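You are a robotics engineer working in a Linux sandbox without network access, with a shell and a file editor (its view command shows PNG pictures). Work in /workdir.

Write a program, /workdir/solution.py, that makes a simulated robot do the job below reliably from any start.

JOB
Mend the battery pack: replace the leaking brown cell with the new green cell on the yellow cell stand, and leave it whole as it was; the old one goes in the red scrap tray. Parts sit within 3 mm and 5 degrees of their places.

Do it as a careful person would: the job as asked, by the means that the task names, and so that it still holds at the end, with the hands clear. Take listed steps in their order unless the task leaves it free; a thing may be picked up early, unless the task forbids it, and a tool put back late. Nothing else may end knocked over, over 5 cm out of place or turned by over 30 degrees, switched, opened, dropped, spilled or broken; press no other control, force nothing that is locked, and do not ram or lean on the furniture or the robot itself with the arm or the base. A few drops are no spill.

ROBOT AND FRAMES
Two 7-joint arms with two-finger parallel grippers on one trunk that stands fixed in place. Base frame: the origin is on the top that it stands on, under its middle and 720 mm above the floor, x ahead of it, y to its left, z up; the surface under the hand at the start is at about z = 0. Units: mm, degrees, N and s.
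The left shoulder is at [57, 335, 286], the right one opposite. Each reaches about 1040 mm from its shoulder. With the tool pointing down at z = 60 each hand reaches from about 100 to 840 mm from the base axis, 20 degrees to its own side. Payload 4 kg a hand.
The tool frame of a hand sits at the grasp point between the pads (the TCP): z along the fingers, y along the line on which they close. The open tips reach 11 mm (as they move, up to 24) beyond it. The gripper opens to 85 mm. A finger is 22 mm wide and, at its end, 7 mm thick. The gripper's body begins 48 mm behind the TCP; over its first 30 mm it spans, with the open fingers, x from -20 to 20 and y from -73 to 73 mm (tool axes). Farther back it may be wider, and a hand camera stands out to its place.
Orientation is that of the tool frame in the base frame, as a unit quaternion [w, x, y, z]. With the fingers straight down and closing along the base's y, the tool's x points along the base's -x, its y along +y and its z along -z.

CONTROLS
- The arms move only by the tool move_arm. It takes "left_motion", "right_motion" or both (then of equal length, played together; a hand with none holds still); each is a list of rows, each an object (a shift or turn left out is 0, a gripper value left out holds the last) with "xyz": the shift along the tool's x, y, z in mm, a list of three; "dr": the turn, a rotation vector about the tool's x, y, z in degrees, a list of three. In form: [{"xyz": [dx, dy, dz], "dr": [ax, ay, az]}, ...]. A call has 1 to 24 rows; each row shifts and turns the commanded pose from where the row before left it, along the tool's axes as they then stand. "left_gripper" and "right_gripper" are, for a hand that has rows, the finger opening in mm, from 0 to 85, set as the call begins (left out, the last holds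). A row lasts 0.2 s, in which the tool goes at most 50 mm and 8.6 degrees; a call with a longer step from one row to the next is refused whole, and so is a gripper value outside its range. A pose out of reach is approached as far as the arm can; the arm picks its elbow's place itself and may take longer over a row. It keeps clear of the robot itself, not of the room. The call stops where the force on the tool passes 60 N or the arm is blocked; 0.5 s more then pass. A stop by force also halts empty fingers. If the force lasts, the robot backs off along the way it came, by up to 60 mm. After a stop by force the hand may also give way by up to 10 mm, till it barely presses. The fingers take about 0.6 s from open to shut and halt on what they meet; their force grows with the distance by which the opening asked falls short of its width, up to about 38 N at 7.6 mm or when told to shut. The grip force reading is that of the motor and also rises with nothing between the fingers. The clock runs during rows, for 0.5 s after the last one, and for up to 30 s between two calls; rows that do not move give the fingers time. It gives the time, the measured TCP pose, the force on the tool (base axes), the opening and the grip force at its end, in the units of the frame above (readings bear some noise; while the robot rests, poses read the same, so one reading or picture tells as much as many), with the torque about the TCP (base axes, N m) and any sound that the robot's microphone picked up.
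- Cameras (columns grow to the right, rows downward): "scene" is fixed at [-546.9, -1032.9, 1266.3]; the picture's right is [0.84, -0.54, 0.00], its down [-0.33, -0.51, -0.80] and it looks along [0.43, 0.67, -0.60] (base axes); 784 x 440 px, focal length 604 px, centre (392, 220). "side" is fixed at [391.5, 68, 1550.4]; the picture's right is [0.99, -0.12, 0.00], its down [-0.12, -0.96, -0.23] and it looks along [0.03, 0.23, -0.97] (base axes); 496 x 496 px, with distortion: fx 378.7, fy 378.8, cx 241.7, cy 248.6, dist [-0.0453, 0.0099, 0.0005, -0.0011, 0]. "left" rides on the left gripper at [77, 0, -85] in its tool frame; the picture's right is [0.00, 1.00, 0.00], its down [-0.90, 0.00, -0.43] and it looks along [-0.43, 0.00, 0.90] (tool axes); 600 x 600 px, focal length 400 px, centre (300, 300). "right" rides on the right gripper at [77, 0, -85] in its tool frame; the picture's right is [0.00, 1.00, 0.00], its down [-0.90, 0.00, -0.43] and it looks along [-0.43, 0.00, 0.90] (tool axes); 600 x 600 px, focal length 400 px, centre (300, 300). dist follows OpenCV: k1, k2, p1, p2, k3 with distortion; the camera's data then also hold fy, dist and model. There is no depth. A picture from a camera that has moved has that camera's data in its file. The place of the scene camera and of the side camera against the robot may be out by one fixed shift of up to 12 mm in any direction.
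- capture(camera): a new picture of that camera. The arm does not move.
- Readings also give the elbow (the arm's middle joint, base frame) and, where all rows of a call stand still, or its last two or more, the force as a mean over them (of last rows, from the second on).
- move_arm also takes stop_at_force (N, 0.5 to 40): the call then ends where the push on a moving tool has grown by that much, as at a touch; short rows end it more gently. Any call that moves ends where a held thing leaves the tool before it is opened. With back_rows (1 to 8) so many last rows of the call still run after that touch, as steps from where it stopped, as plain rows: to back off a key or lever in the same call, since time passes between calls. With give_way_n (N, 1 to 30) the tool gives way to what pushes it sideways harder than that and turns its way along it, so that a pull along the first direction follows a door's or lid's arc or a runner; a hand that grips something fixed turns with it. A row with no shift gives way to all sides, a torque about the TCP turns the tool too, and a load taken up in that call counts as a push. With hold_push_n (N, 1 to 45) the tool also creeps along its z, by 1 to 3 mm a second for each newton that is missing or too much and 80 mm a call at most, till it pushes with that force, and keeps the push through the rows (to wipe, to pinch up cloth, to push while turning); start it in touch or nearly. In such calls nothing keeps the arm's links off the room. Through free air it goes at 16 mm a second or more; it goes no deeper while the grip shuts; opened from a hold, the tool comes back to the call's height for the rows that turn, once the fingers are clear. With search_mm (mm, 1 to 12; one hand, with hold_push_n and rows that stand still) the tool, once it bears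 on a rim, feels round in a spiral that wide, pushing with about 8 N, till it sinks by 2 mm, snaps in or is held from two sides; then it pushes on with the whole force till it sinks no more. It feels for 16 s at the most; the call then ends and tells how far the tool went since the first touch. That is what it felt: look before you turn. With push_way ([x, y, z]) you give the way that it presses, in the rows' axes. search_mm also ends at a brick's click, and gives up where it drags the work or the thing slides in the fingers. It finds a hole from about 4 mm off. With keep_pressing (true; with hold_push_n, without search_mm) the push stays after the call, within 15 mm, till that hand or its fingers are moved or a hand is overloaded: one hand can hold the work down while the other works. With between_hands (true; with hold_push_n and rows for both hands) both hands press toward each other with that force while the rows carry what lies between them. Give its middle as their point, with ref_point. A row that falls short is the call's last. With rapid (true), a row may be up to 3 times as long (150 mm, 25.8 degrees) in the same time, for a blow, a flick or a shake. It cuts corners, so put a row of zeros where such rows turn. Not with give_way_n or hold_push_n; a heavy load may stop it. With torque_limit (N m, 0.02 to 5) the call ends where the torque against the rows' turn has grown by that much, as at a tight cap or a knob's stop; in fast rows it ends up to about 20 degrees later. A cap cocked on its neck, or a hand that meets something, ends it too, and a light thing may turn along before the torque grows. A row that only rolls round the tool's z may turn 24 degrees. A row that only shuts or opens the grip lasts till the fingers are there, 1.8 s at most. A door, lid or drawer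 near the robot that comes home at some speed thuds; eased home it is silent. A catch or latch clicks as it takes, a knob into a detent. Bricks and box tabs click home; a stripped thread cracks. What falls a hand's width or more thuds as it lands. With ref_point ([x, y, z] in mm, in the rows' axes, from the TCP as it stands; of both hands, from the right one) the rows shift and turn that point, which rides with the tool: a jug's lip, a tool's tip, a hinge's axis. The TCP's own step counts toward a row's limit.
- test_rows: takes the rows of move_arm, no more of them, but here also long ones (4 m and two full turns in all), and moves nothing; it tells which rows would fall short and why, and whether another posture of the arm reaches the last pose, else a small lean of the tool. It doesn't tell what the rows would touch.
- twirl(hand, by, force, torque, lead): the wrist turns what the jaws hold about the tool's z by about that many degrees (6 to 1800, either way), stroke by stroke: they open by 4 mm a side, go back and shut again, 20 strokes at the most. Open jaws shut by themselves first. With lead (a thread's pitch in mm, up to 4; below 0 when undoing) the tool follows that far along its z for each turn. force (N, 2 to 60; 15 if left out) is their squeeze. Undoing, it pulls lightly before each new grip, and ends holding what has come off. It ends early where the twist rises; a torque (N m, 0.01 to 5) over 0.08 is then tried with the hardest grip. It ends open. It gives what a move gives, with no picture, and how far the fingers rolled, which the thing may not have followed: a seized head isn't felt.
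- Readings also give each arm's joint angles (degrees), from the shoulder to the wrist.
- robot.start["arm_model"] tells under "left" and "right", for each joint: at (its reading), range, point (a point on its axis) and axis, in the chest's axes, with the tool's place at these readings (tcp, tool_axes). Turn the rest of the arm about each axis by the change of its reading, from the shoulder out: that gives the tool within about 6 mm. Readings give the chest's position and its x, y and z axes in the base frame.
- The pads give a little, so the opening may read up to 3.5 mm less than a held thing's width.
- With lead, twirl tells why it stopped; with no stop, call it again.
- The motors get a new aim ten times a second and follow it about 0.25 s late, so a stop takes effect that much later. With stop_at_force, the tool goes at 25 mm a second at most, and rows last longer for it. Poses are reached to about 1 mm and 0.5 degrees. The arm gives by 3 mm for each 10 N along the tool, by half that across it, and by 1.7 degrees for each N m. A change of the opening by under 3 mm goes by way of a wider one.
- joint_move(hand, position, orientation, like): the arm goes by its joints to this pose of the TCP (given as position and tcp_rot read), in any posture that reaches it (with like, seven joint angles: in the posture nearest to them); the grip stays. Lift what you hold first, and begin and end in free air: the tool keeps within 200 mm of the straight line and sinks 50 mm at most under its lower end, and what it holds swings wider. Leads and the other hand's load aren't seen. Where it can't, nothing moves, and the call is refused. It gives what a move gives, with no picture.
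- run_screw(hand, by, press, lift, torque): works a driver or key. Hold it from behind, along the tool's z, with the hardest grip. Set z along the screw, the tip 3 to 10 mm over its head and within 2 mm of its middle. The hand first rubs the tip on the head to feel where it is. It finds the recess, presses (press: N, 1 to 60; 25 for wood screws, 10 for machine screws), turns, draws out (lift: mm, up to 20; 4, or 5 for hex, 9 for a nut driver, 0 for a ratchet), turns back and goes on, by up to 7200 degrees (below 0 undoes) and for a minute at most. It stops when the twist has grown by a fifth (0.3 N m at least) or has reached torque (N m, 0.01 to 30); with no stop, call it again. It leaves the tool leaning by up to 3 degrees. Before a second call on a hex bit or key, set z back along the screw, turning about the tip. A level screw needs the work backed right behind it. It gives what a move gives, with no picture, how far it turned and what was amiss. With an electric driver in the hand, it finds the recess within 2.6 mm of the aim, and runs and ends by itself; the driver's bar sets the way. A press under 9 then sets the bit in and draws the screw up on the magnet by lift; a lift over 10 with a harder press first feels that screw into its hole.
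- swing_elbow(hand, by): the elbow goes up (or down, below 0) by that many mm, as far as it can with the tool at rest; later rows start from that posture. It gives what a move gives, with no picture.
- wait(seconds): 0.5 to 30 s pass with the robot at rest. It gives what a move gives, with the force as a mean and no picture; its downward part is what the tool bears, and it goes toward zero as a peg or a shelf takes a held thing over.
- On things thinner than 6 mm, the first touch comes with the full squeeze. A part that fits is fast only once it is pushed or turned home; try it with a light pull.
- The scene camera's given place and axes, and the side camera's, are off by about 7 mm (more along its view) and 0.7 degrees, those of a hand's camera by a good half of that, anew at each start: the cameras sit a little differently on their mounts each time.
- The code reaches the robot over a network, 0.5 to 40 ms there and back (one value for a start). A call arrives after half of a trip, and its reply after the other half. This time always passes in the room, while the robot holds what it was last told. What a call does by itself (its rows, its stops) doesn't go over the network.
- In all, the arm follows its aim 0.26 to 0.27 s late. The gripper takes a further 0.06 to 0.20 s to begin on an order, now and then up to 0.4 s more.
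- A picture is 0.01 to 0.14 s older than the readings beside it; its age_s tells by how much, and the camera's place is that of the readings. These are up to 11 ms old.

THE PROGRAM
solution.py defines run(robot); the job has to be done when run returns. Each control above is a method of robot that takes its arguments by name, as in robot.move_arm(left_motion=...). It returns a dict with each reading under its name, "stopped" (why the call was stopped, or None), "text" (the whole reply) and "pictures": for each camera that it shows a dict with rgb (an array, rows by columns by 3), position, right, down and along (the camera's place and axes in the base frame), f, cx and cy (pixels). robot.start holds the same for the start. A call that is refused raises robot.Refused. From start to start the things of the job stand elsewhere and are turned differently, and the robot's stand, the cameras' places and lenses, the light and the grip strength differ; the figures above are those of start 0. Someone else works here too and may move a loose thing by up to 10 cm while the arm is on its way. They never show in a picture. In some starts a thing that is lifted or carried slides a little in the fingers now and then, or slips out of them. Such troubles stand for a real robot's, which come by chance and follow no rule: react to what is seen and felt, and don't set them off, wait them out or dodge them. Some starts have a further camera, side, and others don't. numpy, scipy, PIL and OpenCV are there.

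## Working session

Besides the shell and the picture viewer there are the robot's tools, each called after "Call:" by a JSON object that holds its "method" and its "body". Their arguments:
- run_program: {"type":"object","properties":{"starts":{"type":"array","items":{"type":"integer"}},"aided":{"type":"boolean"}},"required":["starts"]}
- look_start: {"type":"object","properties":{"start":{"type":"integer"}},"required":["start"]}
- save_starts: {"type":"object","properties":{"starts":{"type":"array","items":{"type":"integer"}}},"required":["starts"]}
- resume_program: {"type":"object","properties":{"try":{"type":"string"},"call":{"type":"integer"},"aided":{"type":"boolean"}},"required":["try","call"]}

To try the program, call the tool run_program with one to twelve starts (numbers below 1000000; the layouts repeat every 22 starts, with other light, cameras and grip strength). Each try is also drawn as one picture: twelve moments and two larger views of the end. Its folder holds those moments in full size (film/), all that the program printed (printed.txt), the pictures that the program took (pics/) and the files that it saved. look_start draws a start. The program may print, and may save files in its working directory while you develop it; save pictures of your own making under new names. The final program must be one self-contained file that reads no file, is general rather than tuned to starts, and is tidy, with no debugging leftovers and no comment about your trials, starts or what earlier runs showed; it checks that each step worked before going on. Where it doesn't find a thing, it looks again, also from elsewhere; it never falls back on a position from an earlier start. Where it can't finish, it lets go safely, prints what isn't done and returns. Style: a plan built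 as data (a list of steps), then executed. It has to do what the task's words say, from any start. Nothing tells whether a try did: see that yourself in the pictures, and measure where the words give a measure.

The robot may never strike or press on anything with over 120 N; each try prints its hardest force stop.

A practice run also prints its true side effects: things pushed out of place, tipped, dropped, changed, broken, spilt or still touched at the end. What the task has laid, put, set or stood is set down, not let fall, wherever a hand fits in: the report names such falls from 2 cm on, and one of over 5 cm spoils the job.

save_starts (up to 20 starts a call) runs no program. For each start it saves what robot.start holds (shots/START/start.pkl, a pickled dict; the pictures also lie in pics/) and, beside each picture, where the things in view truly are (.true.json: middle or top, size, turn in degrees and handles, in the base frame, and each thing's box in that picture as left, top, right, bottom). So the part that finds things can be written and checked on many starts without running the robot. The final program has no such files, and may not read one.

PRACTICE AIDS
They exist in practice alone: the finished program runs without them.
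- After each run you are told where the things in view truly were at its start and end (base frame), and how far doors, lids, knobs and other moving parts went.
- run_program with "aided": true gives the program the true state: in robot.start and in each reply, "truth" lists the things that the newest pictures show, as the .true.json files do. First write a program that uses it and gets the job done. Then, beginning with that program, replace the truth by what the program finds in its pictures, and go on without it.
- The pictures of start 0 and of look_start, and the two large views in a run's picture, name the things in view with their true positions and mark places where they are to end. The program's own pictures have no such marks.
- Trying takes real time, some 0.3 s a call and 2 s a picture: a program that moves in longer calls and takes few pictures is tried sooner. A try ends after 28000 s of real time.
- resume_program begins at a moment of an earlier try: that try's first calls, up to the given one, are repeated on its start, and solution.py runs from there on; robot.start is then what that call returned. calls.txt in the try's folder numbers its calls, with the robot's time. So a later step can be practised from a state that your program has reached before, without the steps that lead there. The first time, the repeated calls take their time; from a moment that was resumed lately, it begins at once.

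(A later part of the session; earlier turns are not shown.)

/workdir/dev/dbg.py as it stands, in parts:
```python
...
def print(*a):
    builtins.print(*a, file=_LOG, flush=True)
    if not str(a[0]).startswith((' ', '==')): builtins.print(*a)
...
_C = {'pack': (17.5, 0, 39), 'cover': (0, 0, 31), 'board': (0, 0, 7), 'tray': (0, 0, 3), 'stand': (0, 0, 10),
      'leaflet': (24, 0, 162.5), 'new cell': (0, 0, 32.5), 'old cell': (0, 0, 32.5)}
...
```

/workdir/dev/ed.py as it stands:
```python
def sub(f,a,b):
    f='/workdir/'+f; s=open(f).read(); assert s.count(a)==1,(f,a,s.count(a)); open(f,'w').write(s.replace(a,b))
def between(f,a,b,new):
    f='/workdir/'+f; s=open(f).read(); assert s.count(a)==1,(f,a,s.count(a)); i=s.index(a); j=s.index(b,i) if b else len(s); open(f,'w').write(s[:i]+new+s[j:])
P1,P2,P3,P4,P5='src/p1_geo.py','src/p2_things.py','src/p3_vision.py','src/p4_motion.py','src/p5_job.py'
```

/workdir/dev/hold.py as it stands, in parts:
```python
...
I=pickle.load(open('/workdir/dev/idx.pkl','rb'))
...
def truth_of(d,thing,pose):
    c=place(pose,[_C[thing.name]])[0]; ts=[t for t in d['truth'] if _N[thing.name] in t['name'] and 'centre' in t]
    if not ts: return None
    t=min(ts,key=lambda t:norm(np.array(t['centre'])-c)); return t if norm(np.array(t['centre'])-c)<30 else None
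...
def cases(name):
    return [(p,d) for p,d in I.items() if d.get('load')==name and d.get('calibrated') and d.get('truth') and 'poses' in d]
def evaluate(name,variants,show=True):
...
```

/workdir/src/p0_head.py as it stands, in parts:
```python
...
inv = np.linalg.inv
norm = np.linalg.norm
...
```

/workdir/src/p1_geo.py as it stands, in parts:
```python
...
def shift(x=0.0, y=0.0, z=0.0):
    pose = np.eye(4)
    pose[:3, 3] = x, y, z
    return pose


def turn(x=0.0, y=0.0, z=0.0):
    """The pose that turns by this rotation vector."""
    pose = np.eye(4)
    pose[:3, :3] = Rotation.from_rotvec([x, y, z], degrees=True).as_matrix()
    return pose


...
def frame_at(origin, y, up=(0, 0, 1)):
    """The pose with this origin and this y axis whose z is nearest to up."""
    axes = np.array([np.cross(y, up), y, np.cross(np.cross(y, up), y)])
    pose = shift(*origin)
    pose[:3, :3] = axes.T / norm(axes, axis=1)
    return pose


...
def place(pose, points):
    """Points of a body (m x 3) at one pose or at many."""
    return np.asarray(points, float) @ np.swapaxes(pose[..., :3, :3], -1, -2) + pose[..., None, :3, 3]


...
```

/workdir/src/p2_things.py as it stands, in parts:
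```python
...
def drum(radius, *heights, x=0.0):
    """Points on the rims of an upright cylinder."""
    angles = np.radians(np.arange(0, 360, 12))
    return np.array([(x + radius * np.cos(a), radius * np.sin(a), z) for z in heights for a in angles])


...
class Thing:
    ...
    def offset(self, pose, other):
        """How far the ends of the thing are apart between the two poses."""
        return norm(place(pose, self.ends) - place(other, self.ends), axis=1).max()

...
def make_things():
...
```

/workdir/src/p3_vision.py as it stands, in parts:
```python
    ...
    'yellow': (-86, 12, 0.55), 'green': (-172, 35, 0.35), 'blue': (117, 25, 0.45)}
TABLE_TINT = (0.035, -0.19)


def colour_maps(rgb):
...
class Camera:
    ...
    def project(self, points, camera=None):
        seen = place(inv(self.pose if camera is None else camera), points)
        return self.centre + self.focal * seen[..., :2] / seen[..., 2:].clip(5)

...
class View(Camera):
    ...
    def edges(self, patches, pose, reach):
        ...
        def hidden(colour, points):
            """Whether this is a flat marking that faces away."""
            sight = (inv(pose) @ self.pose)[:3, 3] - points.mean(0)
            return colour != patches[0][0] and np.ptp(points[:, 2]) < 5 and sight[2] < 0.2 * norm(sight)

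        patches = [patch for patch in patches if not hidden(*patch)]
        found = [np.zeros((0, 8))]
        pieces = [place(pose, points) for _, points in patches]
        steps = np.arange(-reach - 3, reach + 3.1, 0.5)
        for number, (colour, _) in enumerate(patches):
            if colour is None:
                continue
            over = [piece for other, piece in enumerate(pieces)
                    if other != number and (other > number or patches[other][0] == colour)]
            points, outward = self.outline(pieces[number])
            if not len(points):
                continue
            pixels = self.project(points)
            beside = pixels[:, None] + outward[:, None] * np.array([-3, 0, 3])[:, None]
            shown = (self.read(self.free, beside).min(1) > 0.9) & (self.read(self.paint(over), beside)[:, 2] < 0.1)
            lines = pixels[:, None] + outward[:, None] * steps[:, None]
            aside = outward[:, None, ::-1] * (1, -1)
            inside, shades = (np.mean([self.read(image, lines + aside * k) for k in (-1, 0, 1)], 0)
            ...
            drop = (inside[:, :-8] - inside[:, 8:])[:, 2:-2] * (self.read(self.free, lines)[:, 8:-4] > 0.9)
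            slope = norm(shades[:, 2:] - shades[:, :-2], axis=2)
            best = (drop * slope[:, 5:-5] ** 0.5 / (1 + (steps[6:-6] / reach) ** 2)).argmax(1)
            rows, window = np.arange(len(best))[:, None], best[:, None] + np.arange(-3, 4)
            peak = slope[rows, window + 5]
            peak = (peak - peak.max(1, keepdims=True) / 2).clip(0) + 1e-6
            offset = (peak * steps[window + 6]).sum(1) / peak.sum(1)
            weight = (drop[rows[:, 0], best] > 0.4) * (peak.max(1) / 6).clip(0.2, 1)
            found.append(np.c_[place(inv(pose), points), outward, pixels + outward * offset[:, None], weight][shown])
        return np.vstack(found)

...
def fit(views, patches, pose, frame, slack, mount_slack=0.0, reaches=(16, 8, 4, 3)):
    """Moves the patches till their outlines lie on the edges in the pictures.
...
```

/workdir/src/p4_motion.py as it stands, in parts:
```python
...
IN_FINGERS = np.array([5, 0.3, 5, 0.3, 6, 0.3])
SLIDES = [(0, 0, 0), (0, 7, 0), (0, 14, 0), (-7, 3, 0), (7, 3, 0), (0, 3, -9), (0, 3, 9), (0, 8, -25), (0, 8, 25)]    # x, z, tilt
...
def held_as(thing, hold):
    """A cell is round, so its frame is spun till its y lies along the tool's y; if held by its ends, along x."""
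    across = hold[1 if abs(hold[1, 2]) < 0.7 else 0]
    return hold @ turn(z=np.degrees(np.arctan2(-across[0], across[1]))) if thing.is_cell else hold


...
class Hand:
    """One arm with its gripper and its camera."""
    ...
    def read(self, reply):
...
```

View /workdir/dev/m.png

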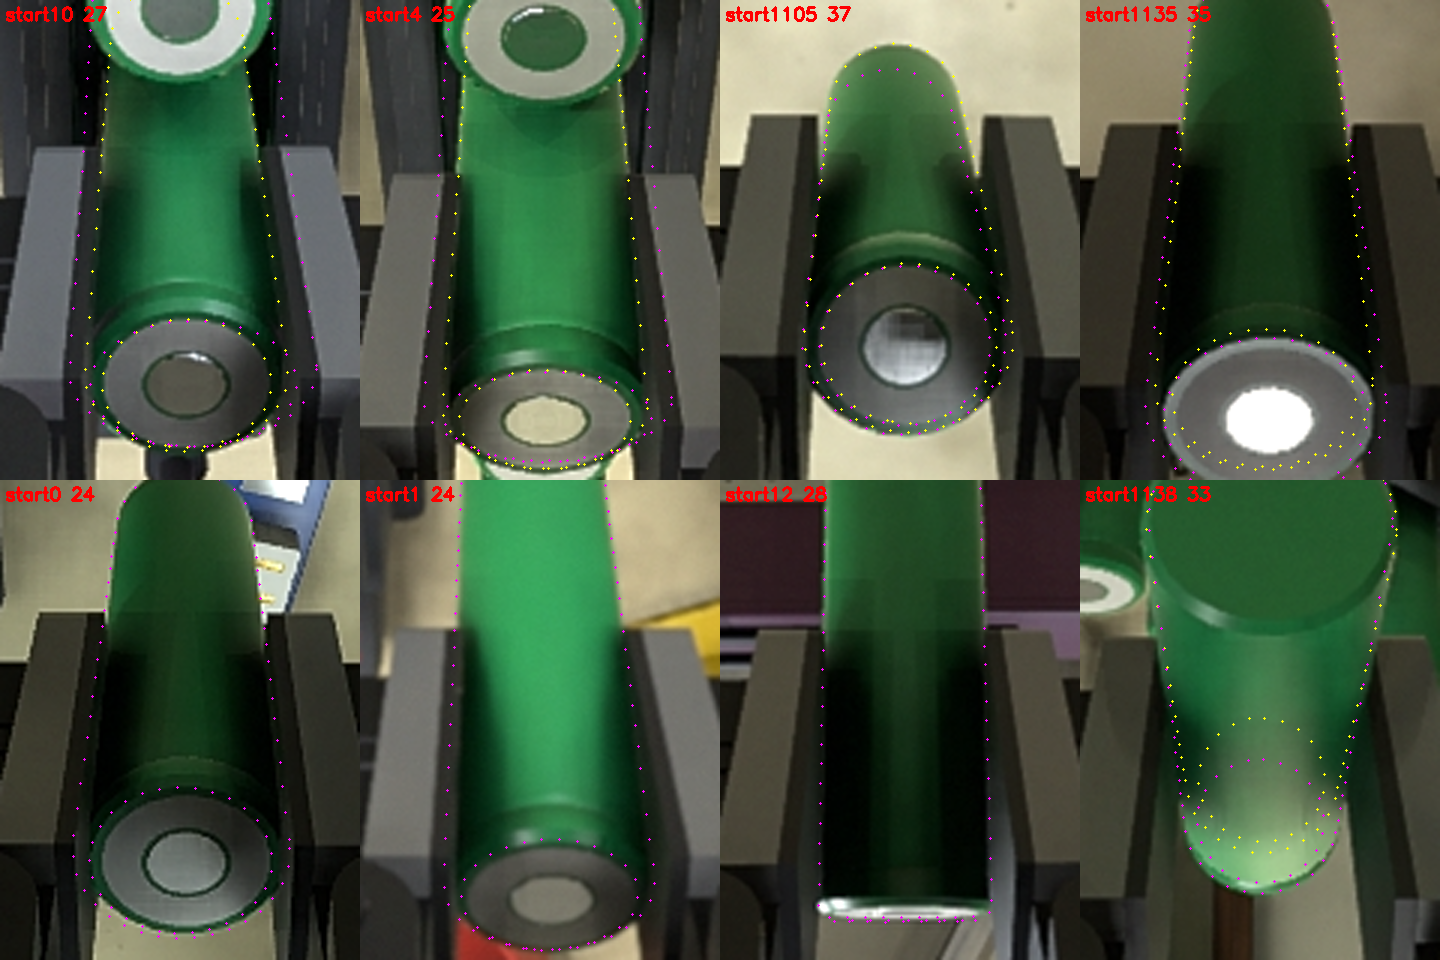

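```bash
cd /workdir && cat > dev/t.py <<'E'
exec(open('/workdir/dev/hold.py').read().split("if __name__")[0])
import re
print([t for t in list(I.values())[-1]['truth'] if 'cell' in t['name']][:2])
for name in ('new cell','old cell','cover','board'):
    T=make_things()[name]; print(name); last=None; n=0
    for p,d in cases(name):
        run,k=p.split('/')[-2],int(p.split('_')[-1][:-4])
        if last!=(run,k-1,d['side']): h0=d['hold']; e0=np.zeros(3)
        last=(run,k,d['side'])
        pose=d['tool']@h0; t=truth_of(d,T,pose)
        if t is None: continue
        e=(np.array(t['centre'])-place(pose,[_C[name]])[0]); dt=t['tilt']-np.degrees(np.arccos(np.clip(pose[2,2],-1,1)))
        et=e@d['tool'][:3,:3]; n+=1
        if norm(et-e0)>2.2: print('  ',run,k,'tool',et,'world',e,'dtilt %.1f'%dt,'tilt',t['tilt'],'g in tool',-d['tool'][2,:3].round(2))
        e0=et
    print(n)
E
python dev/t.py | cut -c1-200
```

```text
[{'name': 'green cell', 'centre': [199.0, 27.0, 37.0], 'size': [18.0, 18.0, 65.0], 'yaw': 125.0, 'tilt': 0, 'foot_top_z': [4.0, 69.0]}, {'name': 'yellow cell stand', 'centre': [180.0, -125.0, 10.0], '
new cell
   025_start47 20 tool [-0.8  0.6 11.3] world [  0.7  -0.8 -11.3] dtilt 0.7 tilt 1 g in tool [-0. -0.  1.]
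   030_start4 24 tool [ 1.4 -0.4  2.7] world [ 0.8  0.2 -3. ] dtilt 0.4 tilt 1 g in tool [0.2 0.  1. ]
   035_start3 24 tool [ 0.6 -0.3  6.4] world [ 0.5  0.4 -6.4] dtilt 0.8 tilt 1 g in tool [0. 0. 1.]
   037_start1104 29 tool [ 2.5  0.2 -1.7] world [0.9 2.3 1.7] dtilt -3.1 tilt 87 g in tool [-0.  0.  1.]
   037_start1107 37 tool [ 0.7  0.1 -2.5] world [ 0.3 -0.7  2.5] dtilt -0.7 tilt 0 g in tool [ 0. -0.  1.]
   038_start1133 24 tool [0.3 0.  7.5] world [ 0.3 -0.  -7.5] dtilt -0.1 tilt 0 g in tool [-0. -0.  1.]
   038_start1135 23 tool [ 1.9  0.1 -1.8] world [-2.3 -0.6  1.2] dtilt -2.9 tilt 1 g in tool [ 0.3 -0.   1. ]
   038_start1135 35 tool [ 0.7  0.1 -2.6] world [ 0.2 -0.7  2.5] dtilt -0.6 tilt 0 g in tool [ 0. -0.  1.]
   038_start1138 33 tool [-1.3 -0.1 -2.1] world [ 0.2 -0.1  2.5] dtilt -4.0 tilt 86 g in tool [0.6 0.  0.8]
180
old cell
   022_start4 16 tool [-4.5  0.9 10.9] world [ -1.7 -10.1  -6. ] dtilt -2.2 tilt 60 g in tool [ 0.6 -0.   0.8]
   023_start35 16 tool [-1.7  0.7  7.9] world [-4.  -5.9 -3.9] dtilt 0.3 tilt 62 g in tool [ 0.8 -0.   0.7]
   025_start47 16 tool [1.8 1.1 1.4] world [ 0.9 -0.6 -2.3] dtilt -3.9 tilt 58 g in tool [0.8 0.  0.7]
   038_start1125 23 tool [-2.4  0.5  9.1] world [ 0.4 -0.3 -9.4] dtilt -0.2 tilt 0 g in tool [-0.2  0.   1. ]
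   038_start1132 26 tool [-2.7  0.1 10.8] world [  0.2   0.2 -11.1] dtilt -0.0 tilt 0 g in tool [-0.2 -0.   1. ]
   038_start1132 28 tool [-0.   0.1 12. ] world [-5.7 -7.1 -7.8] dtilt -6.8 tilt 55 g in tool [ 0.8 -0.   0.7]
118
cover
   022_start4 26 tool [-1.1  0.9  2.1] world [-1.3 -0.6 -2.1] dtilt 1.9 tilt 2 g in tool [-0. -0.  1.]
   022_start7 26 tool [-0.5 -0.9 12.8] world [ -0.9  -0.4 -12.8] dtilt -0.2 tilt 0 g in tool [-0.  0.  1.]
   023_start34 11 tool [-1.5  0.1  6.4] world [ 0.1  0.1 -6.6] dtilt -0.1 tilt 0 g in tool [-0.2 -0.   1. ]
   023_start35 27 tool [-1.2 -0.4 10. ] world [ -1.   -0.8 -10. ] dtilt -0.1 tilt 0 g in tool [0. 0. 1.]
   023_start36 11 tool [-0.3  0.4  2.6] world [-0.2  0.4 -2.6] dtilt -0.2 tilt 0 g in tool [-0.2 -0.   1. ]
   023_start36 29 tool [0.4 0.4 6.2] world [ 0.3  0.4 -6.2] dtilt -0.1 tilt 0 g in tool [ 0. -0.  1.]
   025_start46 11 tool [-1.5  0.2  4.6] world [ 0.3  0.4 -4.8] dtilt -0.1 tilt 0 g in tool [-0.2  0.   1. ]
   025_start47 26 tool [-0.9  0.4  4.8] world [ 0.4 -0.9 -4.8] dtilt -0.1 tilt 0 g in tool [0. 0. 1.]
   025_start49 27 tool [ 0.7 -0.7  3.8] world [-0.7  0.6 -3.8] dtilt 0.8 tilt 1 g in tool [0. 0. 1.]
   025_start60 11 tool [-7.2  0.5  3.1] world [ 4.4  3.1 -5.7] dtilt 18.9 tilt 19 g in tool [-0.4 -0.   0.9]
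   028_start46 12 tool [-0.3  0.4  3.5] world [-0.6  0.2 -3.5] dtilt -0.2 tilt 0 g in tool [-0.2 -0.   1. ]
   028_start60 12 tool [-2.4  0.7  0.6] world [ 1.9  0.8 -1.6] dtilt 3.4 tilt 5 g in tool [-0.4  0.   0.9]
   028_start60 13 tool [-7.9  0.   3.2] world [ 5.2  0.5 -6.8] dtilt 5.0 tilt 11 g in tool [-0.5 -0.   0.9]
   028_start60 14 tool [-13.1   0.2   2.7] world [  8.    0.8 -10.7] dtilt -5.3 tilt 12 g in tool [-0.7  0.   0.8]
   028_start60 15 tool [-6.6 -6.1 11.9] world [ -8.1  -2.5 -12.3] dtilt -10.1 tilt 20 g in tool [-0.8  0.   0.6]
   030_start10 48 tool [-1.  -2.4 21.5] world [  2.4  -0.6 -21.5] dtilt 0.8 tilt 1 g in tool [ 0. -0.  1.]
   030_start4 12 tool [-1.  -0.4  2. ] world [-0.1 -0.5 -2.2] dtilt 0.4 tilt 1 g in tool [-0.6 -0.   0.8]
   030_start4 54 tool [13.3  0.3 22.8] world [  7.6  -2.4 -25.2] dtilt 27.6 tilt 28 g in tool [0.2 0.  1. ]
   030_start4 55 tool [15.9  0.5 24.8] world [ -4.4   0.6 -29.1] dtilt -26.0 tilt 3 g in tool [ 0.7 -0.   0.8]
   033_start3 12 tool [-0.7 -0.   4.9] world [ 0.3  0.  -4.9] dtilt -0.1 tilt 0 g in tool [-0.2  0.   1. ]
   033_start3 52 tool [-1.   0.2  3.2] world [-0.3  1.  -3.2] dtilt 2.8 tilt 3 g in tool [-0.  0.  1.]
   035_start0 35 tool [ 1.6 -1.1 -3. ] world [-0.3  1.9  3. ] dtilt -4.6 tilt 85 g in tool [-0.  0.  1.]
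   035_start58 35 tool [-1.  -0.3  6.4] world [-0.1 -1.  -6.4] dtilt -0.2 tilt 0 g in tool [-0. -0.  1.]
   037_start1105 49 tool [3.5 0.  8. ] world [-4.2  7.4 -1.8] dtilt 6.5 tilt 97 g in tool [-0.8 -0.   0.6]
   037_start1105 55 tool [ 0.3 -0.6  3.2] world [-0.6 -0.4 -3.2] dtilt -0.1 tilt 0 g in tool [ 0.2 -0.   1. ]
   037_start1108 43 tool [-0.9  0.1 16.6] world [  1.    0.1 -16.6] dtilt -0.1 tilt 0 g in tool [ 0. -0.  1.]
   037_start1109 12 tool [-2.4  0.6  5.1] world [ 1.2  0.6 -5.5] dtilt -0.1 tilt 0 g in tool [-0.2  0.   1. ]
   037_start1109 45 tool [2.3 0.2 1.1] world [-2.3 -1.1  0.5] dtilt -0.1 tilt 0 g in tool [-0.6 -0.   0.8]
   038_start1122 12 tool [-0.1  0.3  4.3] world [-0.2  0.2 -4.3] dtilt -0.1 tilt 0 g in tool [-0. -0.  1.]
   038_start1122 51 tool [ 0.8 -0.5  4.8] world [-0.2  0.9 -4.8] dtilt -0.2 tilt 0 g in tool [-0.  0.  1.]
   038_start1128 12 tool [-2.3  0.   6.4] world [-0.5  0.  -6.8] dtilt -0.1 tilt 0 g in tool [-0.4 -0.   0.9]
   038_start1128 14 tool [-2.1  0.3  5.9] world [-0.5  0.  -6.3] dtilt -0.0 tilt 0 g in tool [-0.4 -0.   0.9]
   038_start1128 16 tool [-4.6  0.2 11.6] world [ -0.6  -0.  -12.4] dtilt 0.8 tilt 1 g in tool [-0.4 -0.   0.9]
   038_start1128 51 tool [ 2.4 -0.3 12.3] world [ -0.1   0.3 -12.5] dtilt 0.9 tilt 1 g in tool [ 0.2 -0.   1. ]
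   038_start1132 59 tool [1.1 0.4 2.2] world [-0.7 -0.2 -2.4] dtilt -0.1 tilt 0 g in tool [ 0.2 -0.   1. ]
   038_start1133 41 tool [-0.1  0.3  3.7] world [ 0.  -0.3 -3.7] dtilt -0.0 tilt 0 g in tool [ 0. -0.  1.]
   038_start1141 13 tool [-1.3 -0.1  2.5] world [-0.2 -1.2 -2.5] dtilt -0.2 tilt 0 g in tool [-0.  0.  1.]
257
board
   023_start35 24 tool [ 0.2 -0.5  3.3] world [-0.3  0.5 -3.3] dtilt -0.7 tilt 0 g in tool [-0. -0.  1.]
   023_start36 13 tool [-0.1 -0.2  2.5] world [-0.1  0.2 -2.5] dtilt -0.2 tilt 0 g in tool [-0. -0.  1.]
   025_start46 13 tool [-0.8  0.3  3. ] world [-0.7  0.6 -3. ] dtilt 0.7 tilt 1 g in tool [ 0. -0.  1.]
   032_start3 15 tool [0.  0.3 3.9] world [ 0.2  0.2 -3.9] dtilt -0.2 tilt 0 g in tool [-0. -0.  1.]
   037_start1109 34 tool [0.1 0.2 4.1] world [-0.  -0.2 -4.1] dtilt -0.3 tilt 0 g in tool [-0.  0.  1.]
   038_start1141 19 tool [-0.2 -0.2  2.9] world [-0.2 -0.2 -2.9] dtilt -0.1 tilt 0 g in tool [0. 0. 1.]
200
```

```bash
cd /workdir && cp -r src dev/old/src7 && cat > dev/t0.py <<'E'
exec(open('/workdir/dev/ed.py').read())
sub(P3,"""        steps = np.arange(-reach - 3, reach + 3.1, 0.5)
        for number, (colour, _) in enumerate(patches):
            if colour is None:
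                continue
""","""        for number, (colour, _) in enumerate(patches):
            if colour is None:
                continue
            glare = GLARE * self.focal / norm((pose - self.pose)[:3, 3] + pose[:3, :3] @ patches[number][1].mean(0)) * (colour == 'white')
            steps = np.arange(-reach - 3, reach + glare + 3.1, 0.5)
""")
sub(P3,"""            found.append(np.c_[place(inv(pose), points)""","""            if glare and (weight * shown).any():
                offset -= np.clip(np.median(offset[weight * shown > 0]), 0, glare)
            found.append(np.c_[place(inv(pose), points)""")
sub(P3,"TABLE_TINT = (0.035, -0.19)\n","TABLE_TINT = (0.035, -0.19)\nGLARE = 1.4     # the white end of a cell seems up to so much wider when its rim shines\n")
E
python dev/t0.py && cat > dev/t.py <<'E'
exec(open('/workdir/dev/hold.py').read().split("if __name__")[0])
SINK=np.array([.1,.02,5,.02,.2,.02])
def make(f1,f2):
    def mh(self, view):
        thing, believed = self.load, self.pose @ self.hold
        plumb = frame_at(self.pose[:3, 3], self.pose[:3, 1])
        key=(id(view))
        if C.get('view') is not view:
            C['view']=view
            C['steady']=fit([view], thing.patches, believed, self.pose, IN_FINGERS / 20, reaches=(4, 3))
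            C['sunk']=max((fit([view], thing.patches, plumb@shift(z=-z)@inv(plumb)@believed, plumb, SINK,reaches=(8,4,3)) for z in (0,4,8,12,16,20)), key=lambda m:m.merit)
            C['free']=max((fit([view], thing.patches, self.pose @ shift(x, 0, z) @ turn(y=tilt) @ self.hold, self.pose, IN_FINGERS) for x,z,tilt in SLIDES), key=lambda m:m.merit)
        best=C['steady']
        for slid,f in ((C['sunk'],f1),(C['free'],f2)):
            pixels = view.project(place(slid.pose, thing.ends)) - view.project(place(believed, thing.ends))
            if slid.share > 0.45 and slid.merit > f * best.merit and norm(pixels, axis=1).max() > 3.5:
                self.hold = held_as(thing, inv(self.pose) @ slid.pose)
            best=max(best,slid,key=lambda m:m.merit)
    return mh
C={}
for name in sys.argv[1:]: evaluate(name.replace('_',' '),{'now':Hand.measure_hold,'a':make(1.1,1.25),'b':make(1.1,1.4)})
E
(python dev/t.py new_cell old_cell > /tmp/a.txt &  python dev/t.py cover board > /tmp/b.txt; wait); cat /tmp/a.txt /tmp/b.txt
```

```text
new cell 179
before   bad 30 rms [5.25, 4.05, 13.7] median [0.57, 0.37, 0.17]
now      bad 29 rms [5.38, 4.38, 13.68] median [0.57, 0.38, 0.18]
a        bad 26 rms [5.35, 4.29, 13.67] median [0.56, 0.34, 0.17]
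b        bad 25 rms [5.34, 4.25, 13.66] median [0.54, 0.33, 0.17]
   025_start47/look_20.pkl [ 1.  11.3 -0.7] [ 2.4 -4.5  0.6] [ 2.4 -4.5  0.6] [ 2.4 -4.5  0.6]
   025_start56/look_20.pkl [   0.4    0.5 -179.9] [   0.4    0.5 -179.9] [   0.4    0.5 -179.9] [   0.4    0.5 -179.9]
   030_start10/look_27.pkl [ 2.1  1.8 -1.7] [ 2.1  1.8 -1.7] [ 2.1  1.8 -1.7] [ 2.1  1.8 -1.7]
   030_start10/look_28.pkl [ 21.4  10.2 -10.7] [25.9 13.3 -9.7] [25.9 13.3 -9.7] [25.9 13.3 -9.7]
   030_start10/look_29.pkl [ 25.9  14.2 -10.8] [25.3 11.  -4.3] [25.3 11.  -4.3] [25.3 11.  -4.3]
   030_start10/look_31.pkl [ 25.6  13.5 -10.7] [ 25.6  13.5 -10.7] [ 25.6  13.5 -10.7] [ 25.6  13.5 -10.7]
   030_start10/look_32.pkl [ 25.3  13.  -10.8] [ 25.3  13.  -10.8] [ 25.3  13.  -10.8] [ 25.3  13.  -10.8]
   030_start10/look_33.pkl [ 25.5  12.5 -11.9] [ 25.5  12.5 -11.9] [ 25.5  12.5 -11.9] [ 25.5  12.5 -11.9]
   030_start10/look_34.pkl [ 25.4  13.1 -11.9] [ 1.8 -1.2 -0.8] [ 1.8 -1.2 -0.8] [ 1.8 -1.2 -0.8]
   030_start12/look_24.pkl [2.  1.1 0.2] [2.  1.1 0.2] [2.  1.1 0.2] [2.  1.1 0.2]
   030_start12/look_28.pkl [ 1.5  0.3 -3.9] [ 1.5  0.3 -3.9] [ 1.5  0.3 -3.9] [ 1.5  0.3 -3.9]
   030_start4/look_25.pkl [0.2 0.6 0.3] [19.3  8.2 15. ] [19.3  8.2 15. ] [19.3  8.2 15. ]
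   030_start4/look_26.pkl [ 18.1  -4.5 -15.8] [ 24.5   2.3 -14.4] [ 24.5   2.3 -14.4] [ 24.5   2.3 -14.4]
   030_start4/look_27.pkl [24.6  0.9 -9.7] [25.2  4.3 -1.1] [25.2  4.3 -1.1] [25.2  4.3 -1.1]
   030_start4/look_28.pkl [ 2.8 26.8  0.5] [ 2.9 33.4  0.4] [ 2.9 33.4  0.4] [ 2.9 33.4  0.4]
   030_start4/look_29.pkl [ 6.8 25.1  0.2] [ 0.8 27.7  5.9] [ 0.8 27.7  5.9] [ 0.8 27.7  5.9]
   032_start0/look_24.pkl [ 3.6  5.6 -2.9] [ 3.6  5.6 -2.9] [ 3.6  5.6 -2.9] [ 3.6  5.6 -2.9]
   032_start0/look_25.pkl [ 0.4 -0.3  0.1] [ 4.9 -8.4  4.5] [ 4.9 -8.4  4.5] [ 0.4 -0.3  0.1]
   032_start1/look_24.pkl [ 2.7  2.5 -1.8] [ 2.7  2.5 -1.8] [ 2.7  2.5 -1.8] [ 2.7  2.5 -1.8]
   035_start3/look_24.pkl [ 0.6  6.4 -0.8] [ 1.6 -1.2 -0.1] [ 0.7  0.3 -0.7] [ 0.7  0.3 -0.7]
   037_start1104/look_29.pkl [ 2.5 -1.7  3.1] [0.3 1.3 1. ] [0.3 1.3 1. ] [0.3 1.3 1. ]
   037_start1105/look_34.pkl [ 0.1 -1.3  0.1] [ 3.8 -2.5  6.4] [ 0.1 -1.3  0.1] [ 0.1 -1.3  0.1]
   037_start1105/look_38.pkl [ 2.7 -2.3 -2.9] [ 0.5 -1.3  0.2] [ 0.5 -1.3  0.2] [ 0.5 -1.3  0.2]
   037_start1107/look_38.pkl [ 0.3 -2.6 -1. ] [ 5.2 -8.2  3.2] [ 0.3 -0.3 -0.7] [ 0.3 -0.3 -0.7]
   038_start1133/look_24.pkl [0.3 7.5 0.1] [ 2.6 -3.7  1.5] [ 0.3 -0.2  0.1] [ 0.3 -0.2  0.1]
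   038_start1135/look_23.pkl [ 2.3 -1.2  2.9] [ 0.5 -0.1  0.2] [ 0.5 -0.1  0.2] [ 0.5 -0.1  0.2]
   038_start1135/look_36.pkl [ 4.3  5.8 -1.4] [ 4.3  5.8 -1.4] [ 4.3  5.8 -1.4] [ 4.3  5.8 -1.4]
   038_start1135/look_37.pkl [ 3.5  6.4 -2.8] [ 3.5  6.4 -2.8] [ 3.5  6.4 -2.8] [ 3.5  6.4 -2.8]
   038_start1135/look_38.pkl [ 4.4  6.2 -2.9] [ 4.4  6.2 -2.9] [ 4.4  6.2 -2.9] [ 4.4  6.2 -2.9]
   038_start1135/look_39.pkl [ 3.4  5.3 -2.7] [ 3.4  5.3 -2.7] [ 3.4  5.3 -2.7] [ 3.4  5.3 -2.7]
   038_start1135/look_40.pkl [ 4.2  5.6 -2.7] [ 4.2  5.6 -2.7] [ 3.9  3.  -2.7] [ 3.9  3.  -2.7]
   038_start1135/look_41.pkl [ 4.   5.7 -2.9] [ 4.   5.7 -2.9] [ 3.8  3.2 -2.5] [ 3.8  3.2 -2.5]
   038_start1135/look_42.pkl [ 4.3  5.6 -2.8] [ 4.3  5.6 -2.8] [ 4.3  5.6 -2.8] [ 4.3  5.6 -2.8]
   038_start1138/look_33.pkl [ 0.2 -2.5  4. ] [ 1.8 -1.1 -1.4] [ 1.8 -1.1 -1.4] [ 1.8 -1.1 -1.4]
   038_start1140/look_24.pkl [ 1.6 -1.3 -1.9] [  2.1 -11.5   1.2] [  2.1 -11.5   1.2] [  2.1 -11.5   1.2]
old cell 118
before   bad 14 rms [2.26, 4.47, 2.54] median [0.63, 0.3, 0.13]
now      bad 7 rms [1.43, 1.66, 0.68] median [0.64, 0.31, 0.14]
a        bad 7 rms [1.42, 1.66, 0.68] median [0.63, 0.3, 0.14]
b        bad 7 rms [1.42, 1.66, 0.68] median [0.63, 0.3, 0.14]
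   022_start4/look_16.pkl [10.2  6.   2.2] [ 6.7 -2.1 -0.8] [ 6.7 -2.1 -0.8] [ 6.7 -2.1 -0.8]
   023_start35/look_16.pkl [ 7.1  3.9 -0.3] [ 3.9  0.  -1.1] [ 3.9  0.  -1.1] [ 3.9  0.  -1.1]
   025_start47/look_16.pkl [1.1 2.3 3.9] [ 6.3 -0.7 -2.1] [ 6.3 -0.7 -2.1] [ 6.3 -0.7 -2.1]
   032_start5/look_18.pkl [1.5 0.4 0. ] [ 2.7 -0.7  0.8] [ 2.7 -0.7  0.8] [ 2.7 -0.7  0.8]
   032_start5/look_19.pkl [ 6.8 -7.9 -2.7] [ 4.3 -2.3  2. ] [ 4.3 -2.3  2. ] [ 4.3 -2.3  2. ]
   032_start5/look_20.pkl [  3.  -14.9   3.1] [ 0.3 -3.4  1.2] [ 0.3 -3.4  1.2] [ 0.3 -3.4  1.2]
   032_start5/look_21.pkl [  1.2 -14.9   5.8] [ 0.9 -3.2  1.2] [ 0.9 -3.2  1.2] [ 0.9 -3.2  1.2]
   032_start5/look_22.pkl [  0.8 -18.6   8.9] [ 0.7 -3.   0.9] [ 0.7 -3.   0.9] [ 0.7 -3.   0.9]
   032_start5/look_23.pkl [  0.6 -19.    8.9] [ 1.1 -2.7  0.6] [ 1.1 -2.7  0.6] [ 1.1 -2.7  0.6]
   032_start5/look_24.pkl [  0.4 -19.7   9.8] [ 0.6 -3.4  0.6] [ 0.6 -3.4  0.6] [ 0.6 -3.4  0.6]
   032_start5/look_25.pkl [  1.1 -19.9  11.2] [ 0.8 -3.3 -0.7] [ 0.8 -3.3 -0.7] [ 0.8 -3.3 -0.7]
   032_start5/look_26.pkl [ 18.1  -6.7 -15.7] [ 4.8 -1.9 -3.6] [ 4.8 -1.9 -3.6] [ 4.8 -1.9 -3.6]
   038_start1125/look_23.pkl [0.5 9.4 0.2] [  5.5 -14.3   3.3] [  5.5 -14.3   3.3] [  5.5 -14.3   3.3]
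   038_start1132/look_26.pkl [ 0.3 11.1  0. ] [ 1.1 -0.8  0.9] [0.2 0.8 0.2] [0.2 0.8 0.2]
   038_start1132/look_28.pkl [1.7 3.1 6.9] [0.9 0.5 0.2] [0.9 0.5 0.2] [0.9 0.5 0.2]
cover 257
before   bad 33 rms [1.45, 3.18, 2.75] median [0.58, 0.42, 0.16]
now      bad 12 rms [0.88, 0.93, 0.67] median [0.57, 0.37, 0.18]
a        bad 9 rms [0.87, 0.7, 0.67] median [0.57, 0.37, 0.18]
b        bad 11 rms [0.87, 0.77, 0.75] median [0.57, 0.39, 0.17]
   022_start7/look_26.pkl [ 1.  12.8  0.2] [0.2 0.  0.8] [0.2 0.  0.8] [0.2 0.  0.8]
   023_start28/look_26.pkl [ 2.  -0.1  0.2] [ 2.  -0.1  0.2] [ 2.  -0.1  0.2] [ 2.  -0.1  0.2]
   023_start34/look_11.pkl [0.2 6.6 0.1] [ 0.1 -0.3  0.5] [ 0.1 -0.2  0.1] [ 0.1 -0.2  0.1]
   023_start35/look_27.pkl [ 1.3 10.   0.1] [0.3 0.6 0.2] [1.2 0.9 0.2] [1.2 0.9 0.2]
   023_start36/look_29.pkl [0.6 6.2 0.1] [ 0.2 -0.5  0.4] [ 0.2 -0.5  0.4] [ 0.4 -0.9  0.1]
   025_start46/look_11.pkl [0.5 4.8 0.1] [ 0.8 -0.2  0.5] [ 0.8 -0.2  0.5] [ 0.8 -0.2  0.5]
   025_start47/look_26.pkl [0.9 4.8 0.1] [ 0.7 -0.   0.2] [ 0.7 -0.1  0.1] [ 0.7 -0.1  0.1]
   025_start49/look_27.pkl [ 0.6  4.1 -0.8] [ 0.6  4.1 -0.8] [ 0.5  0.5 -0.2] [ 0.5  0.5 -0.2]
   025_start60/look_11.pkl [  5.4   5.7 -18.9] [ 1.3  0.5 -0.1] [ 1.3  0.5 -0.1] [ 1.3  0.5 -0.1]
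   028_start60/look_12.pkl [ 0.5  1.7 -4.4] [ 0.9  0.1 -0.2] [ 0.9  0.1 -0.2] [ 0.5  1.7 -4.4]
   028_start60/look_13.pkl [  2.5   5.1 -10.7] [1.6 1.3 0.4] [1.6 1.3 0.4] [1.6 1.3 0.4]
   028_start60/look_14.pkl [  2.7   4.  -11.9] [1.2 0.4 0.6] [1.2 0.4 0.6] [1.2 0.4 0.6]
   028_start60/look_15.pkl [ 14.1   0.2 -19.8] [ 5.5 -2.7 -6.4] [ 5.5 -2.7 -6.4] [ 5.5 -2.7 -6.4]
   030_start10/look_48.pkl [ 1.  22.  -0.8] [ 1.1  0.3 -0.4] [ 0.8  0.2 -0.6] [ 0.8  0.2 -0.6]
   030_start4/look_54.pkl [  7.6  25.3 -28. ] [0.7 1.3 1. ] [0.7 1.3 1. ] [0.7 1.3 1. ]
   030_start4/look_55.pkl [ 0.8  4.8 -2.5] [1.5 1.4 0.8] [1.5 1.4 0.8] [ 0.8  4.8 -2.5]
   030_start61/look_35.pkl [2.5 1.2 0.6] [2.5 1.2 0.6] [2.5 1.2 0.6] [2.5 1.2 0.6]
   030_start61/look_40.pkl [ 2.3  0.1 -0.7] [ 2.3  0.1 -0.7] [ 2.3  0.1 -0.7] [ 2.3  0.1 -0.7]
   033_start3/look_12.pkl [0.3 4.9 0.1] [ 0.3 -0.1  0.9] [ 0.4 -0.1  0.3] [ 0.4 -0.1  0.3]
   035_start0/look_35.pkl [ 1.9 -3.   4.6] [ 1.5 -0.6  4.2] [ 1.5 -0.6  4.2] [ 1.9 -1.   4.6]
   035_start0/look_36.pkl [ 0.5 -1.4  3.9] [ 0.5 -1.4  3.9] [ 0.5 -1.4  3.9] [ 0.5 -1.4  3.9]
   035_start58/look_35.pkl [1.  6.4 0.2] [0.5 0.2 0.2] [0.8 0.3 0.1] [0.8 0.3 0.1]
   037_start1105/look_49.pkl [ 8.5  1.8 -6.5] [ 0.9 -0.1  0.1] [ 0.9 -0.1  0.1] [ 0.9 -0.1  0.1]
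   037_start1107/look_48.pkl [ 1.4 -0.4 -0.1] [ 2.  -0.5 -0. ] [ 2.  -0.5 -0. ] [ 2.  -0.5 -0. ]
   037_start1107/look_49.pkl [ 2.2 -1.  -0.1] [ 2.2 -1.  -0.1] [ 2.2 -1.  -0.1] [ 2.2 -1.  -0.1]
   037_start1108/look_43.pkl [ 1.  16.6  0.1] [0.2 0.3 0.6] [0.2 0.3 0.6] [1.  0.6 0.1]
   037_start1109/look_12.pkl [1.4 5.5 0.1] [0.8 0.7 0.6] [0.8 0.9 0.4] [0.8 0.9 0.4]
   037_start1109/look_45.pkl [ 2.5 -0.5  0.1] [ 2.5 -0.5  0.1] [ 2.5 -0.5  0.1] [ 2.5 -0.5  0.1]
   038_start1122/look_12.pkl [0.3 4.3 0.1] [ 0.6 -0.9  0.5] [ 0.5 -0.9  0.4] [ 0.5 -0.9  0.4]
   038_start1122/look_51.pkl [1.  4.8 0.2] [0.5 0.1 0.2] [0.6 0.1 0.2] [0.6 0.1 0.2]
   038_start1128/look_12.pkl [0.5 6.8 0.1] [0.5 6.8 0.1] [0.7 1.3 0.1] [0.7 1.3 0.1]
   038_start1128/look_14.pkl [0.5 6.3 0. ] [0.5 6.3 0. ] [0.7 0.8 0.2] [0.7 0.8 0.2]
   038_start1128/look_16.pkl [ 0.6 12.4 -0.8] [0.4 0.3 0. ] [ 0.4  0.3 -0.5] [ 0.4  0.3 -0.5]
   038_start1128/look_51.pkl [ 0.3 12.5 -0.9] [ 0.4  0.4 -0.6] [ 0.3  0.2 -0.7] [ 0.3  0.2 -0.7]
board 200
before   bad 4 rms [0.64, 0.82, 0.76] median [0.55, 0.3, 0.24]
now      bad 2 rms [0.61, 0.69, 0.73] median [0.53, 0.31, 0.26]
a        bad 2 rms [0.61, 0.76, 0.74] median [0.53, 0.31, 0.26]
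b        bad 2 rms [0.61, 0.76, 0.74] median [0.53, 0.31, 0.26]
   032_start3/look_15.pkl [0.6 4.3 0.1] [ 0.6 -0.7  0.3] [ 0.6 -0.5  0.2] [ 0.6 -0.5  0.2]
   037_start1109/look_34.pkl [0.2 4.1 0.3] [0.4 1.1 0.4] [0.3 1.1 0.3] [0.3 1.1 0.3]
   038_start1137/look_36.pkl [ 0.8 -0.6  5.3] [ 0.5 -0.4  4.8] [ 0.5 -0.4  4.8] [ 0.5 -0.4  4.8]
   038_start1137/look_37.pkl [ 0.9  0.5 -4.8] [ 0.9  0.5 -4.8] [ 0.9  0.5 -4.8] [ 0.9  0.5 -4.8]
```

```bash
cd /workdir && cp dev/old/src7/p3_vision.py src/ && cat > dev/t.py <<'E'
exec(open('/workdir/dev/hold.py').read().split("if __name__")[0])
SINK=np.array([.1,.02,5,.02,.2,.02])
def make(f1,f2,gl=True):
    def mh(self, view):
        thing, believed = self.load, self.pose @ self.hold
        plumb = frame_at(self.pose[:3, 3], self.pose[:3, 1])
        looks=[thing.patches]+[thing.patches[:-1]+[('white',drum(8.7,65.2))]]*thing.is_cell
        if C.get('view') is not view:
            C['view']=view
            C['steady']=[fit([view], P, believed, self.pose, IN_FINGERS / 20, reaches=(4, 3)) for P in looks]
            C['sunk']=[max((fit([view], P, plumb@shift(z=-z)@inv(plumb)@believed, plumb, SINK,reaches=(8,4,3)) for z in (0,4,8,12,16,20)), key=lambda m:m.merit) for P in looks]
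            C['free']=max((fit([view], thing.patches, self.pose @ shift(x, 0, z) @ turn(y=tilt) @ self.hold, self.pose, IN_FINGERS) for x,z,tilt in SLIDES), key=lambda m:m.merit)
        mx=lambda L:max(L[:1+gl],key=lambda m:m.merit)
        best=mx(C['steady'])
        for slid,f in ((mx(C['sunk']),f1),(C['free'],f2)):
            pixels = view.project(place(slid.pose, thing.ends)) - view.project(place(believed, thing.ends))
            if slid.share > 0.45 and slid.merit > f * best.merit and norm(pixels, axis=1).max() > 3.5:
                self.hold = held_as(thing, inv(self.pose) @ slid.pose)
            best=max(best,slid,key=lambda m:m.merit)
    return mh
C={}
for name in sys.argv[1:]: evaluate(name.replace('_',' '),{'now':Hand.measure_hold,'a':make(1.1,1.25,False),'b':make(1.1,1.25),'c':make(1.1,1.35)})
E
(python dev/t.py new_cell > /tmp/a.txt &  python dev/t.py old_cell > /tmp/b.txt; wait); cat /tmp/a.txt /tmp/b.txt | grep -v '030_start10/look_[23][89123]\|030_start4/look_2[6-9]'
```

```text
new cell 179
before   bad 30 rms [5.25, 4.05, 13.7] median [0.57, 0.37, 0.17]
now      bad 25 rms [5.66, 4.17, 13.66] median [0.54, 0.32, 0.17]
a        bad 25 rms [5.66, 4.17, 13.66] median [0.55, 0.32, 0.17]
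b        bad 24 rms [5.65, 4.13, 13.66] median [0.54, 0.32, 0.17]
c        bad 24 rms [5.41, 3.94, 13.64] median [0.54, 0.32, 0.17]
   025_start47/look_20.pkl [ 1.  11.3 -0.7] [ 0.2 -0.3 -0.4] [ 0.2 -0.3 -0.4] [ 0.2 -0.3 -0.4] [ 0.2 -0.3 -0.4]
   025_start56/look_20.pkl [   0.4    0.5 -179.9] [   0.4    0.5 -179.9] [   0.4    0.5 -179.9] [   0.4    0.5 -179.9] [   0.4    0.5 -179.9]
   030_start10/look_27.pkl [ 2.1  1.8 -1.7] [21.8 16.4  8.4] [21.8 16.4  8.4] [21.8 16.4  8.4] [ 2.1  1.8 -1.7]
   030_start10/look_34.pkl [ 25.4  13.1 -11.9] [ 1.   0.2 -0.1] [ 1.   0.2 -0.1] [ 1.   0.2 -0.1] [ 1.   0.2 -0.1]
   030_start12/look_24.pkl [2.  1.1 0.2] [2.  1.1 0.2] [2.  1.1 0.2] [2.  1.1 0.2] [2.  1.1 0.2]
   030_start12/look_28.pkl [ 1.5  0.3 -3.9] [ 1.5  0.3 -3.9] [ 1.5  0.3 -3.9] [ 1.5  0.3 -3.9] [ 1.5  0.3 -3.9]
   030_start4/look_25.pkl [0.2 0.6 0.3] [21.3 11.1  8.6] [21.3 11.1  8.6] [21.3 11.1  8.6] [21.3 11.1  8.6]
   032_start0/look_24.pkl [ 3.6  5.6 -2.9] [ 3.6  5.6 -2.9] [ 3.6  5.6 -2.9] [ 3.6  5.6 -2.9] [ 3.6  5.6 -2.9]
   032_start1/look_24.pkl [ 2.7  2.5 -1.8] [ 2.7  2.5 -1.8] [ 2.7  2.5 -1.8] [ 2.7  2.5 -1.8] [ 2.7  2.5 -1.8]
   035_start3/look_24.pkl [ 0.6  6.4 -0.8] [ 0.6  0.5 -0.4] [ 0.7  0.3 -0.7] [ 0.7  0.3 -0.7] [ 0.7  0.3 -0.7]
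   037_start1104/look_29.pkl [ 2.5 -1.7  3.1] [0.3 1.3 1. ] [0.3 1.3 1. ] [0.3 1.3 1. ] [0.3 1.3 1. ]
   037_start1105/look_37.pkl [0.3 0.  0.2] [ 3.  -2.3  2.5] [ 3.  -2.3  2.5] [ 3.  -2.3  2.5] [ 3.  -2.3  2.5]
   037_start1105/look_38.pkl [ 2.7 -2.3 -2.9] [ 0.2  0.  -0.2] [ 0.2  0.  -0.2] [ 0.2  0.  -0.2] [ 0.2  0.  -0.2]
   038_start1133/look_24.pkl [0.3 7.5 0.1] [0.1 0.2 0.1] [ 0.3 -0.1  0.1] [ 0.3 -0.1  0.1] [ 0.3 -0.1  0.1]
   038_start1135/look_23.pkl [ 2.3 -1.2  2.9] [ 0.5 -0.1  0.2] [ 0.5 -0.1  0.2] [ 0.5 -0.1  0.2] [ 0.5 -0.1  0.2]
   038_start1135/look_35.pkl [ 0.8 -2.5  0.6] [3.8 5.3 3. ] [3.8 5.3 3. ] [ 0.5 -0.3  0.4] [ 0.5 -0.3  0.4]
   038_start1135/look_36.pkl [ 4.3  5.8 -1.4] [ 4.3  5.8 -1.4] [ 4.3  5.8 -1.4] [ 4.3  5.8 -1.4] [ 4.3  5.8 -1.4]
   038_start1135/look_37.pkl [ 3.5  6.4 -2.8] [ 3.5  6.4 -2.8] [ 3.5  6.4 -2.8] [ 3.5  6.4 -2.8] [ 3.5  6.4 -2.8]
   038_start1135/look_38.pkl [ 4.4  6.2 -2.9] [ 4.4  6.2 -2.9] [ 4.4  6.2 -2.9] [ 4.4  6.2 -2.9] [ 4.4  6.2 -2.9]
   038_start1135/look_39.pkl [ 3.4  5.3 -2.7] [ 3.4  5.3 -2.7] [ 3.4  5.3 -2.7] [ 3.4  5.3 -2.7] [ 3.4  5.3 -2.7]
   038_start1135/look_40.pkl [ 4.2  5.6 -2.7] [ 4.2  5.6 -2.7] [ 4.2  5.6 -2.7] [ 3.9  3.6 -2.7] [ 3.9  3.6 -2.7]
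   038_start1135/look_41.pkl [ 4.   5.7 -2.9] [ 4.   5.7 -2.9] [ 4.   5.7 -2.9] [ 3.8  3.6 -2.6] [ 3.8  3.6 -2.6]
   038_start1135/look_42.pkl [ 4.3  5.6 -2.8] [ 4.3  5.6 -2.8] [ 4.3  5.6 -2.8] [ 4.3  5.6 -2.8] [ 4.3  5.6 -2.8]
   038_start1138/look_33.pkl [ 0.2 -2.5  4. ] [ 1.8 -1.1 -1.4] [ 1.8 -1.1 -1.4] [ 1.8 -1.1 -1.4] [ 1.8 -1.1 -1.4]
old cell 118
before   bad 14 rms [2.26, 4.47, 2.54] median [0.63, 0.3, 0.13]
now      bad 3 rms [0.99, 0.72, 0.61] median [0.6, 0.3, 0.14]
a        bad 3 rms [0.99, 0.73, 0.61] median [0.6, 0.31, 0.14]
b        bad 3 rms [0.99, 0.73, 0.61] median [0.6, 0.31, 0.14]
c        bad 3 rms [0.99, 0.73, 0.61] median [0.6, 0.3, 0.14]
   022_start4/look_16.pkl [10.2  6.   2.2] [ 0.7 -0.3  0.3] [ 0.7 -0.3  0.3] [ 0.7 -0.3  0.3] [ 0.7 -0.3  0.3]
   023_start35/look_16.pkl [ 7.1  3.9 -0.3] [ 0.6  0.4 -0.1] [ 0.6  0.4 -0.1] [ 0.6  0.4 -0.1] [ 0.6  0.4 -0.1]
   025_start47/look_16.pkl [1.1 2.3 3.9] [ 0.7  0.  -0.3] [ 0.7  0.  -0.3] [ 0.7  0.  -0.3] [ 0.7  0.  -0.3]
   032_start5/look_18.pkl [1.5 0.4 0. ] [ 3.  -0.9  1. ] [ 3.  -0.9  1. ] [ 3.  -0.9  1. ] [ 3.  -0.9  1. ]
   032_start5/look_19.pkl [ 6.8 -7.9 -2.7] [ 4.6 -2.6  2.4] [ 4.6 -2.6  2.4] [ 4.6 -2.6  2.4] [ 4.6 -2.6  2.4]
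   032_start5/look_20.pkl [  3.  -14.9   3.1] [ 0.3 -1.8 -0.3] [ 0.3 -1.8 -0.3] [ 0.3 -1.8 -0.3] [ 0.3 -1.8 -0.3]
   032_start5/look_21.pkl [  1.2 -14.9   5.8] [ 0.7 -1.  -0.8] [ 0.7 -1.  -0.8] [ 0.7 -1.  -0.8] [ 0.7 -1.  -0.8]
   032_start5/look_22.pkl [  0.8 -18.6   8.9] [ 0.6 -1.4 -0.4] [ 0.6 -1.4 -0.4] [ 0.6 -1.4 -0.4] [ 0.6 -1.4 -0.4]
   032_start5/look_23.pkl [  0.6 -19.    8.9] [ 0.9 -0.6 -1.3] [ 0.9 -0.6 -1.3] [ 0.9 -0.6 -1.3] [ 0.9 -0.6 -1.3]
   032_start5/look_24.pkl [  0.4 -19.7   9.8] [ 0.6 -1.3 -1.2] [ 0.6 -1.3 -1.2] [ 0.6 -1.3 -1.2] [ 0.6 -1.3 -1.2]
   032_start5/look_25.pkl [  1.1 -19.9  11.2] [ 0.8 -2.7 -1.8] [ 0.8 -2.7 -1.8] [ 0.8 -2.7 -1.8] [ 0.8 -2.7 -1.8]
   032_start5/look_26.pkl [ 18.1  -6.7 -15.7] [ 5.  -1.9 -3.8] [ 5.  -1.9 -3.8] [ 5.  -1.9 -3.8] [ 5.  -1.9 -3.8]
   038_start1125/look_23.pkl [0.5 9.4 0.2] [ 0.4 -0.   0.3] [0.5 1.4 0.2] [0.5 1.4 0.2] [0.5 1.4 0.2]
   038_start1132/look_26.pkl [ 0.3 11.1  0. ] [ 0.7 -0.7  0.3] [0.2 0.8 0.2] [0.2 0.8 0.2] [0.2 0.8 0.2]
   038_start1132/look_28.pkl [1.7 3.1 6.9] [0.2 0.6 0.5] [0.2 0.6 0.5] [0.2 0.6 0.5] [0.2 0.6 0.5]
```

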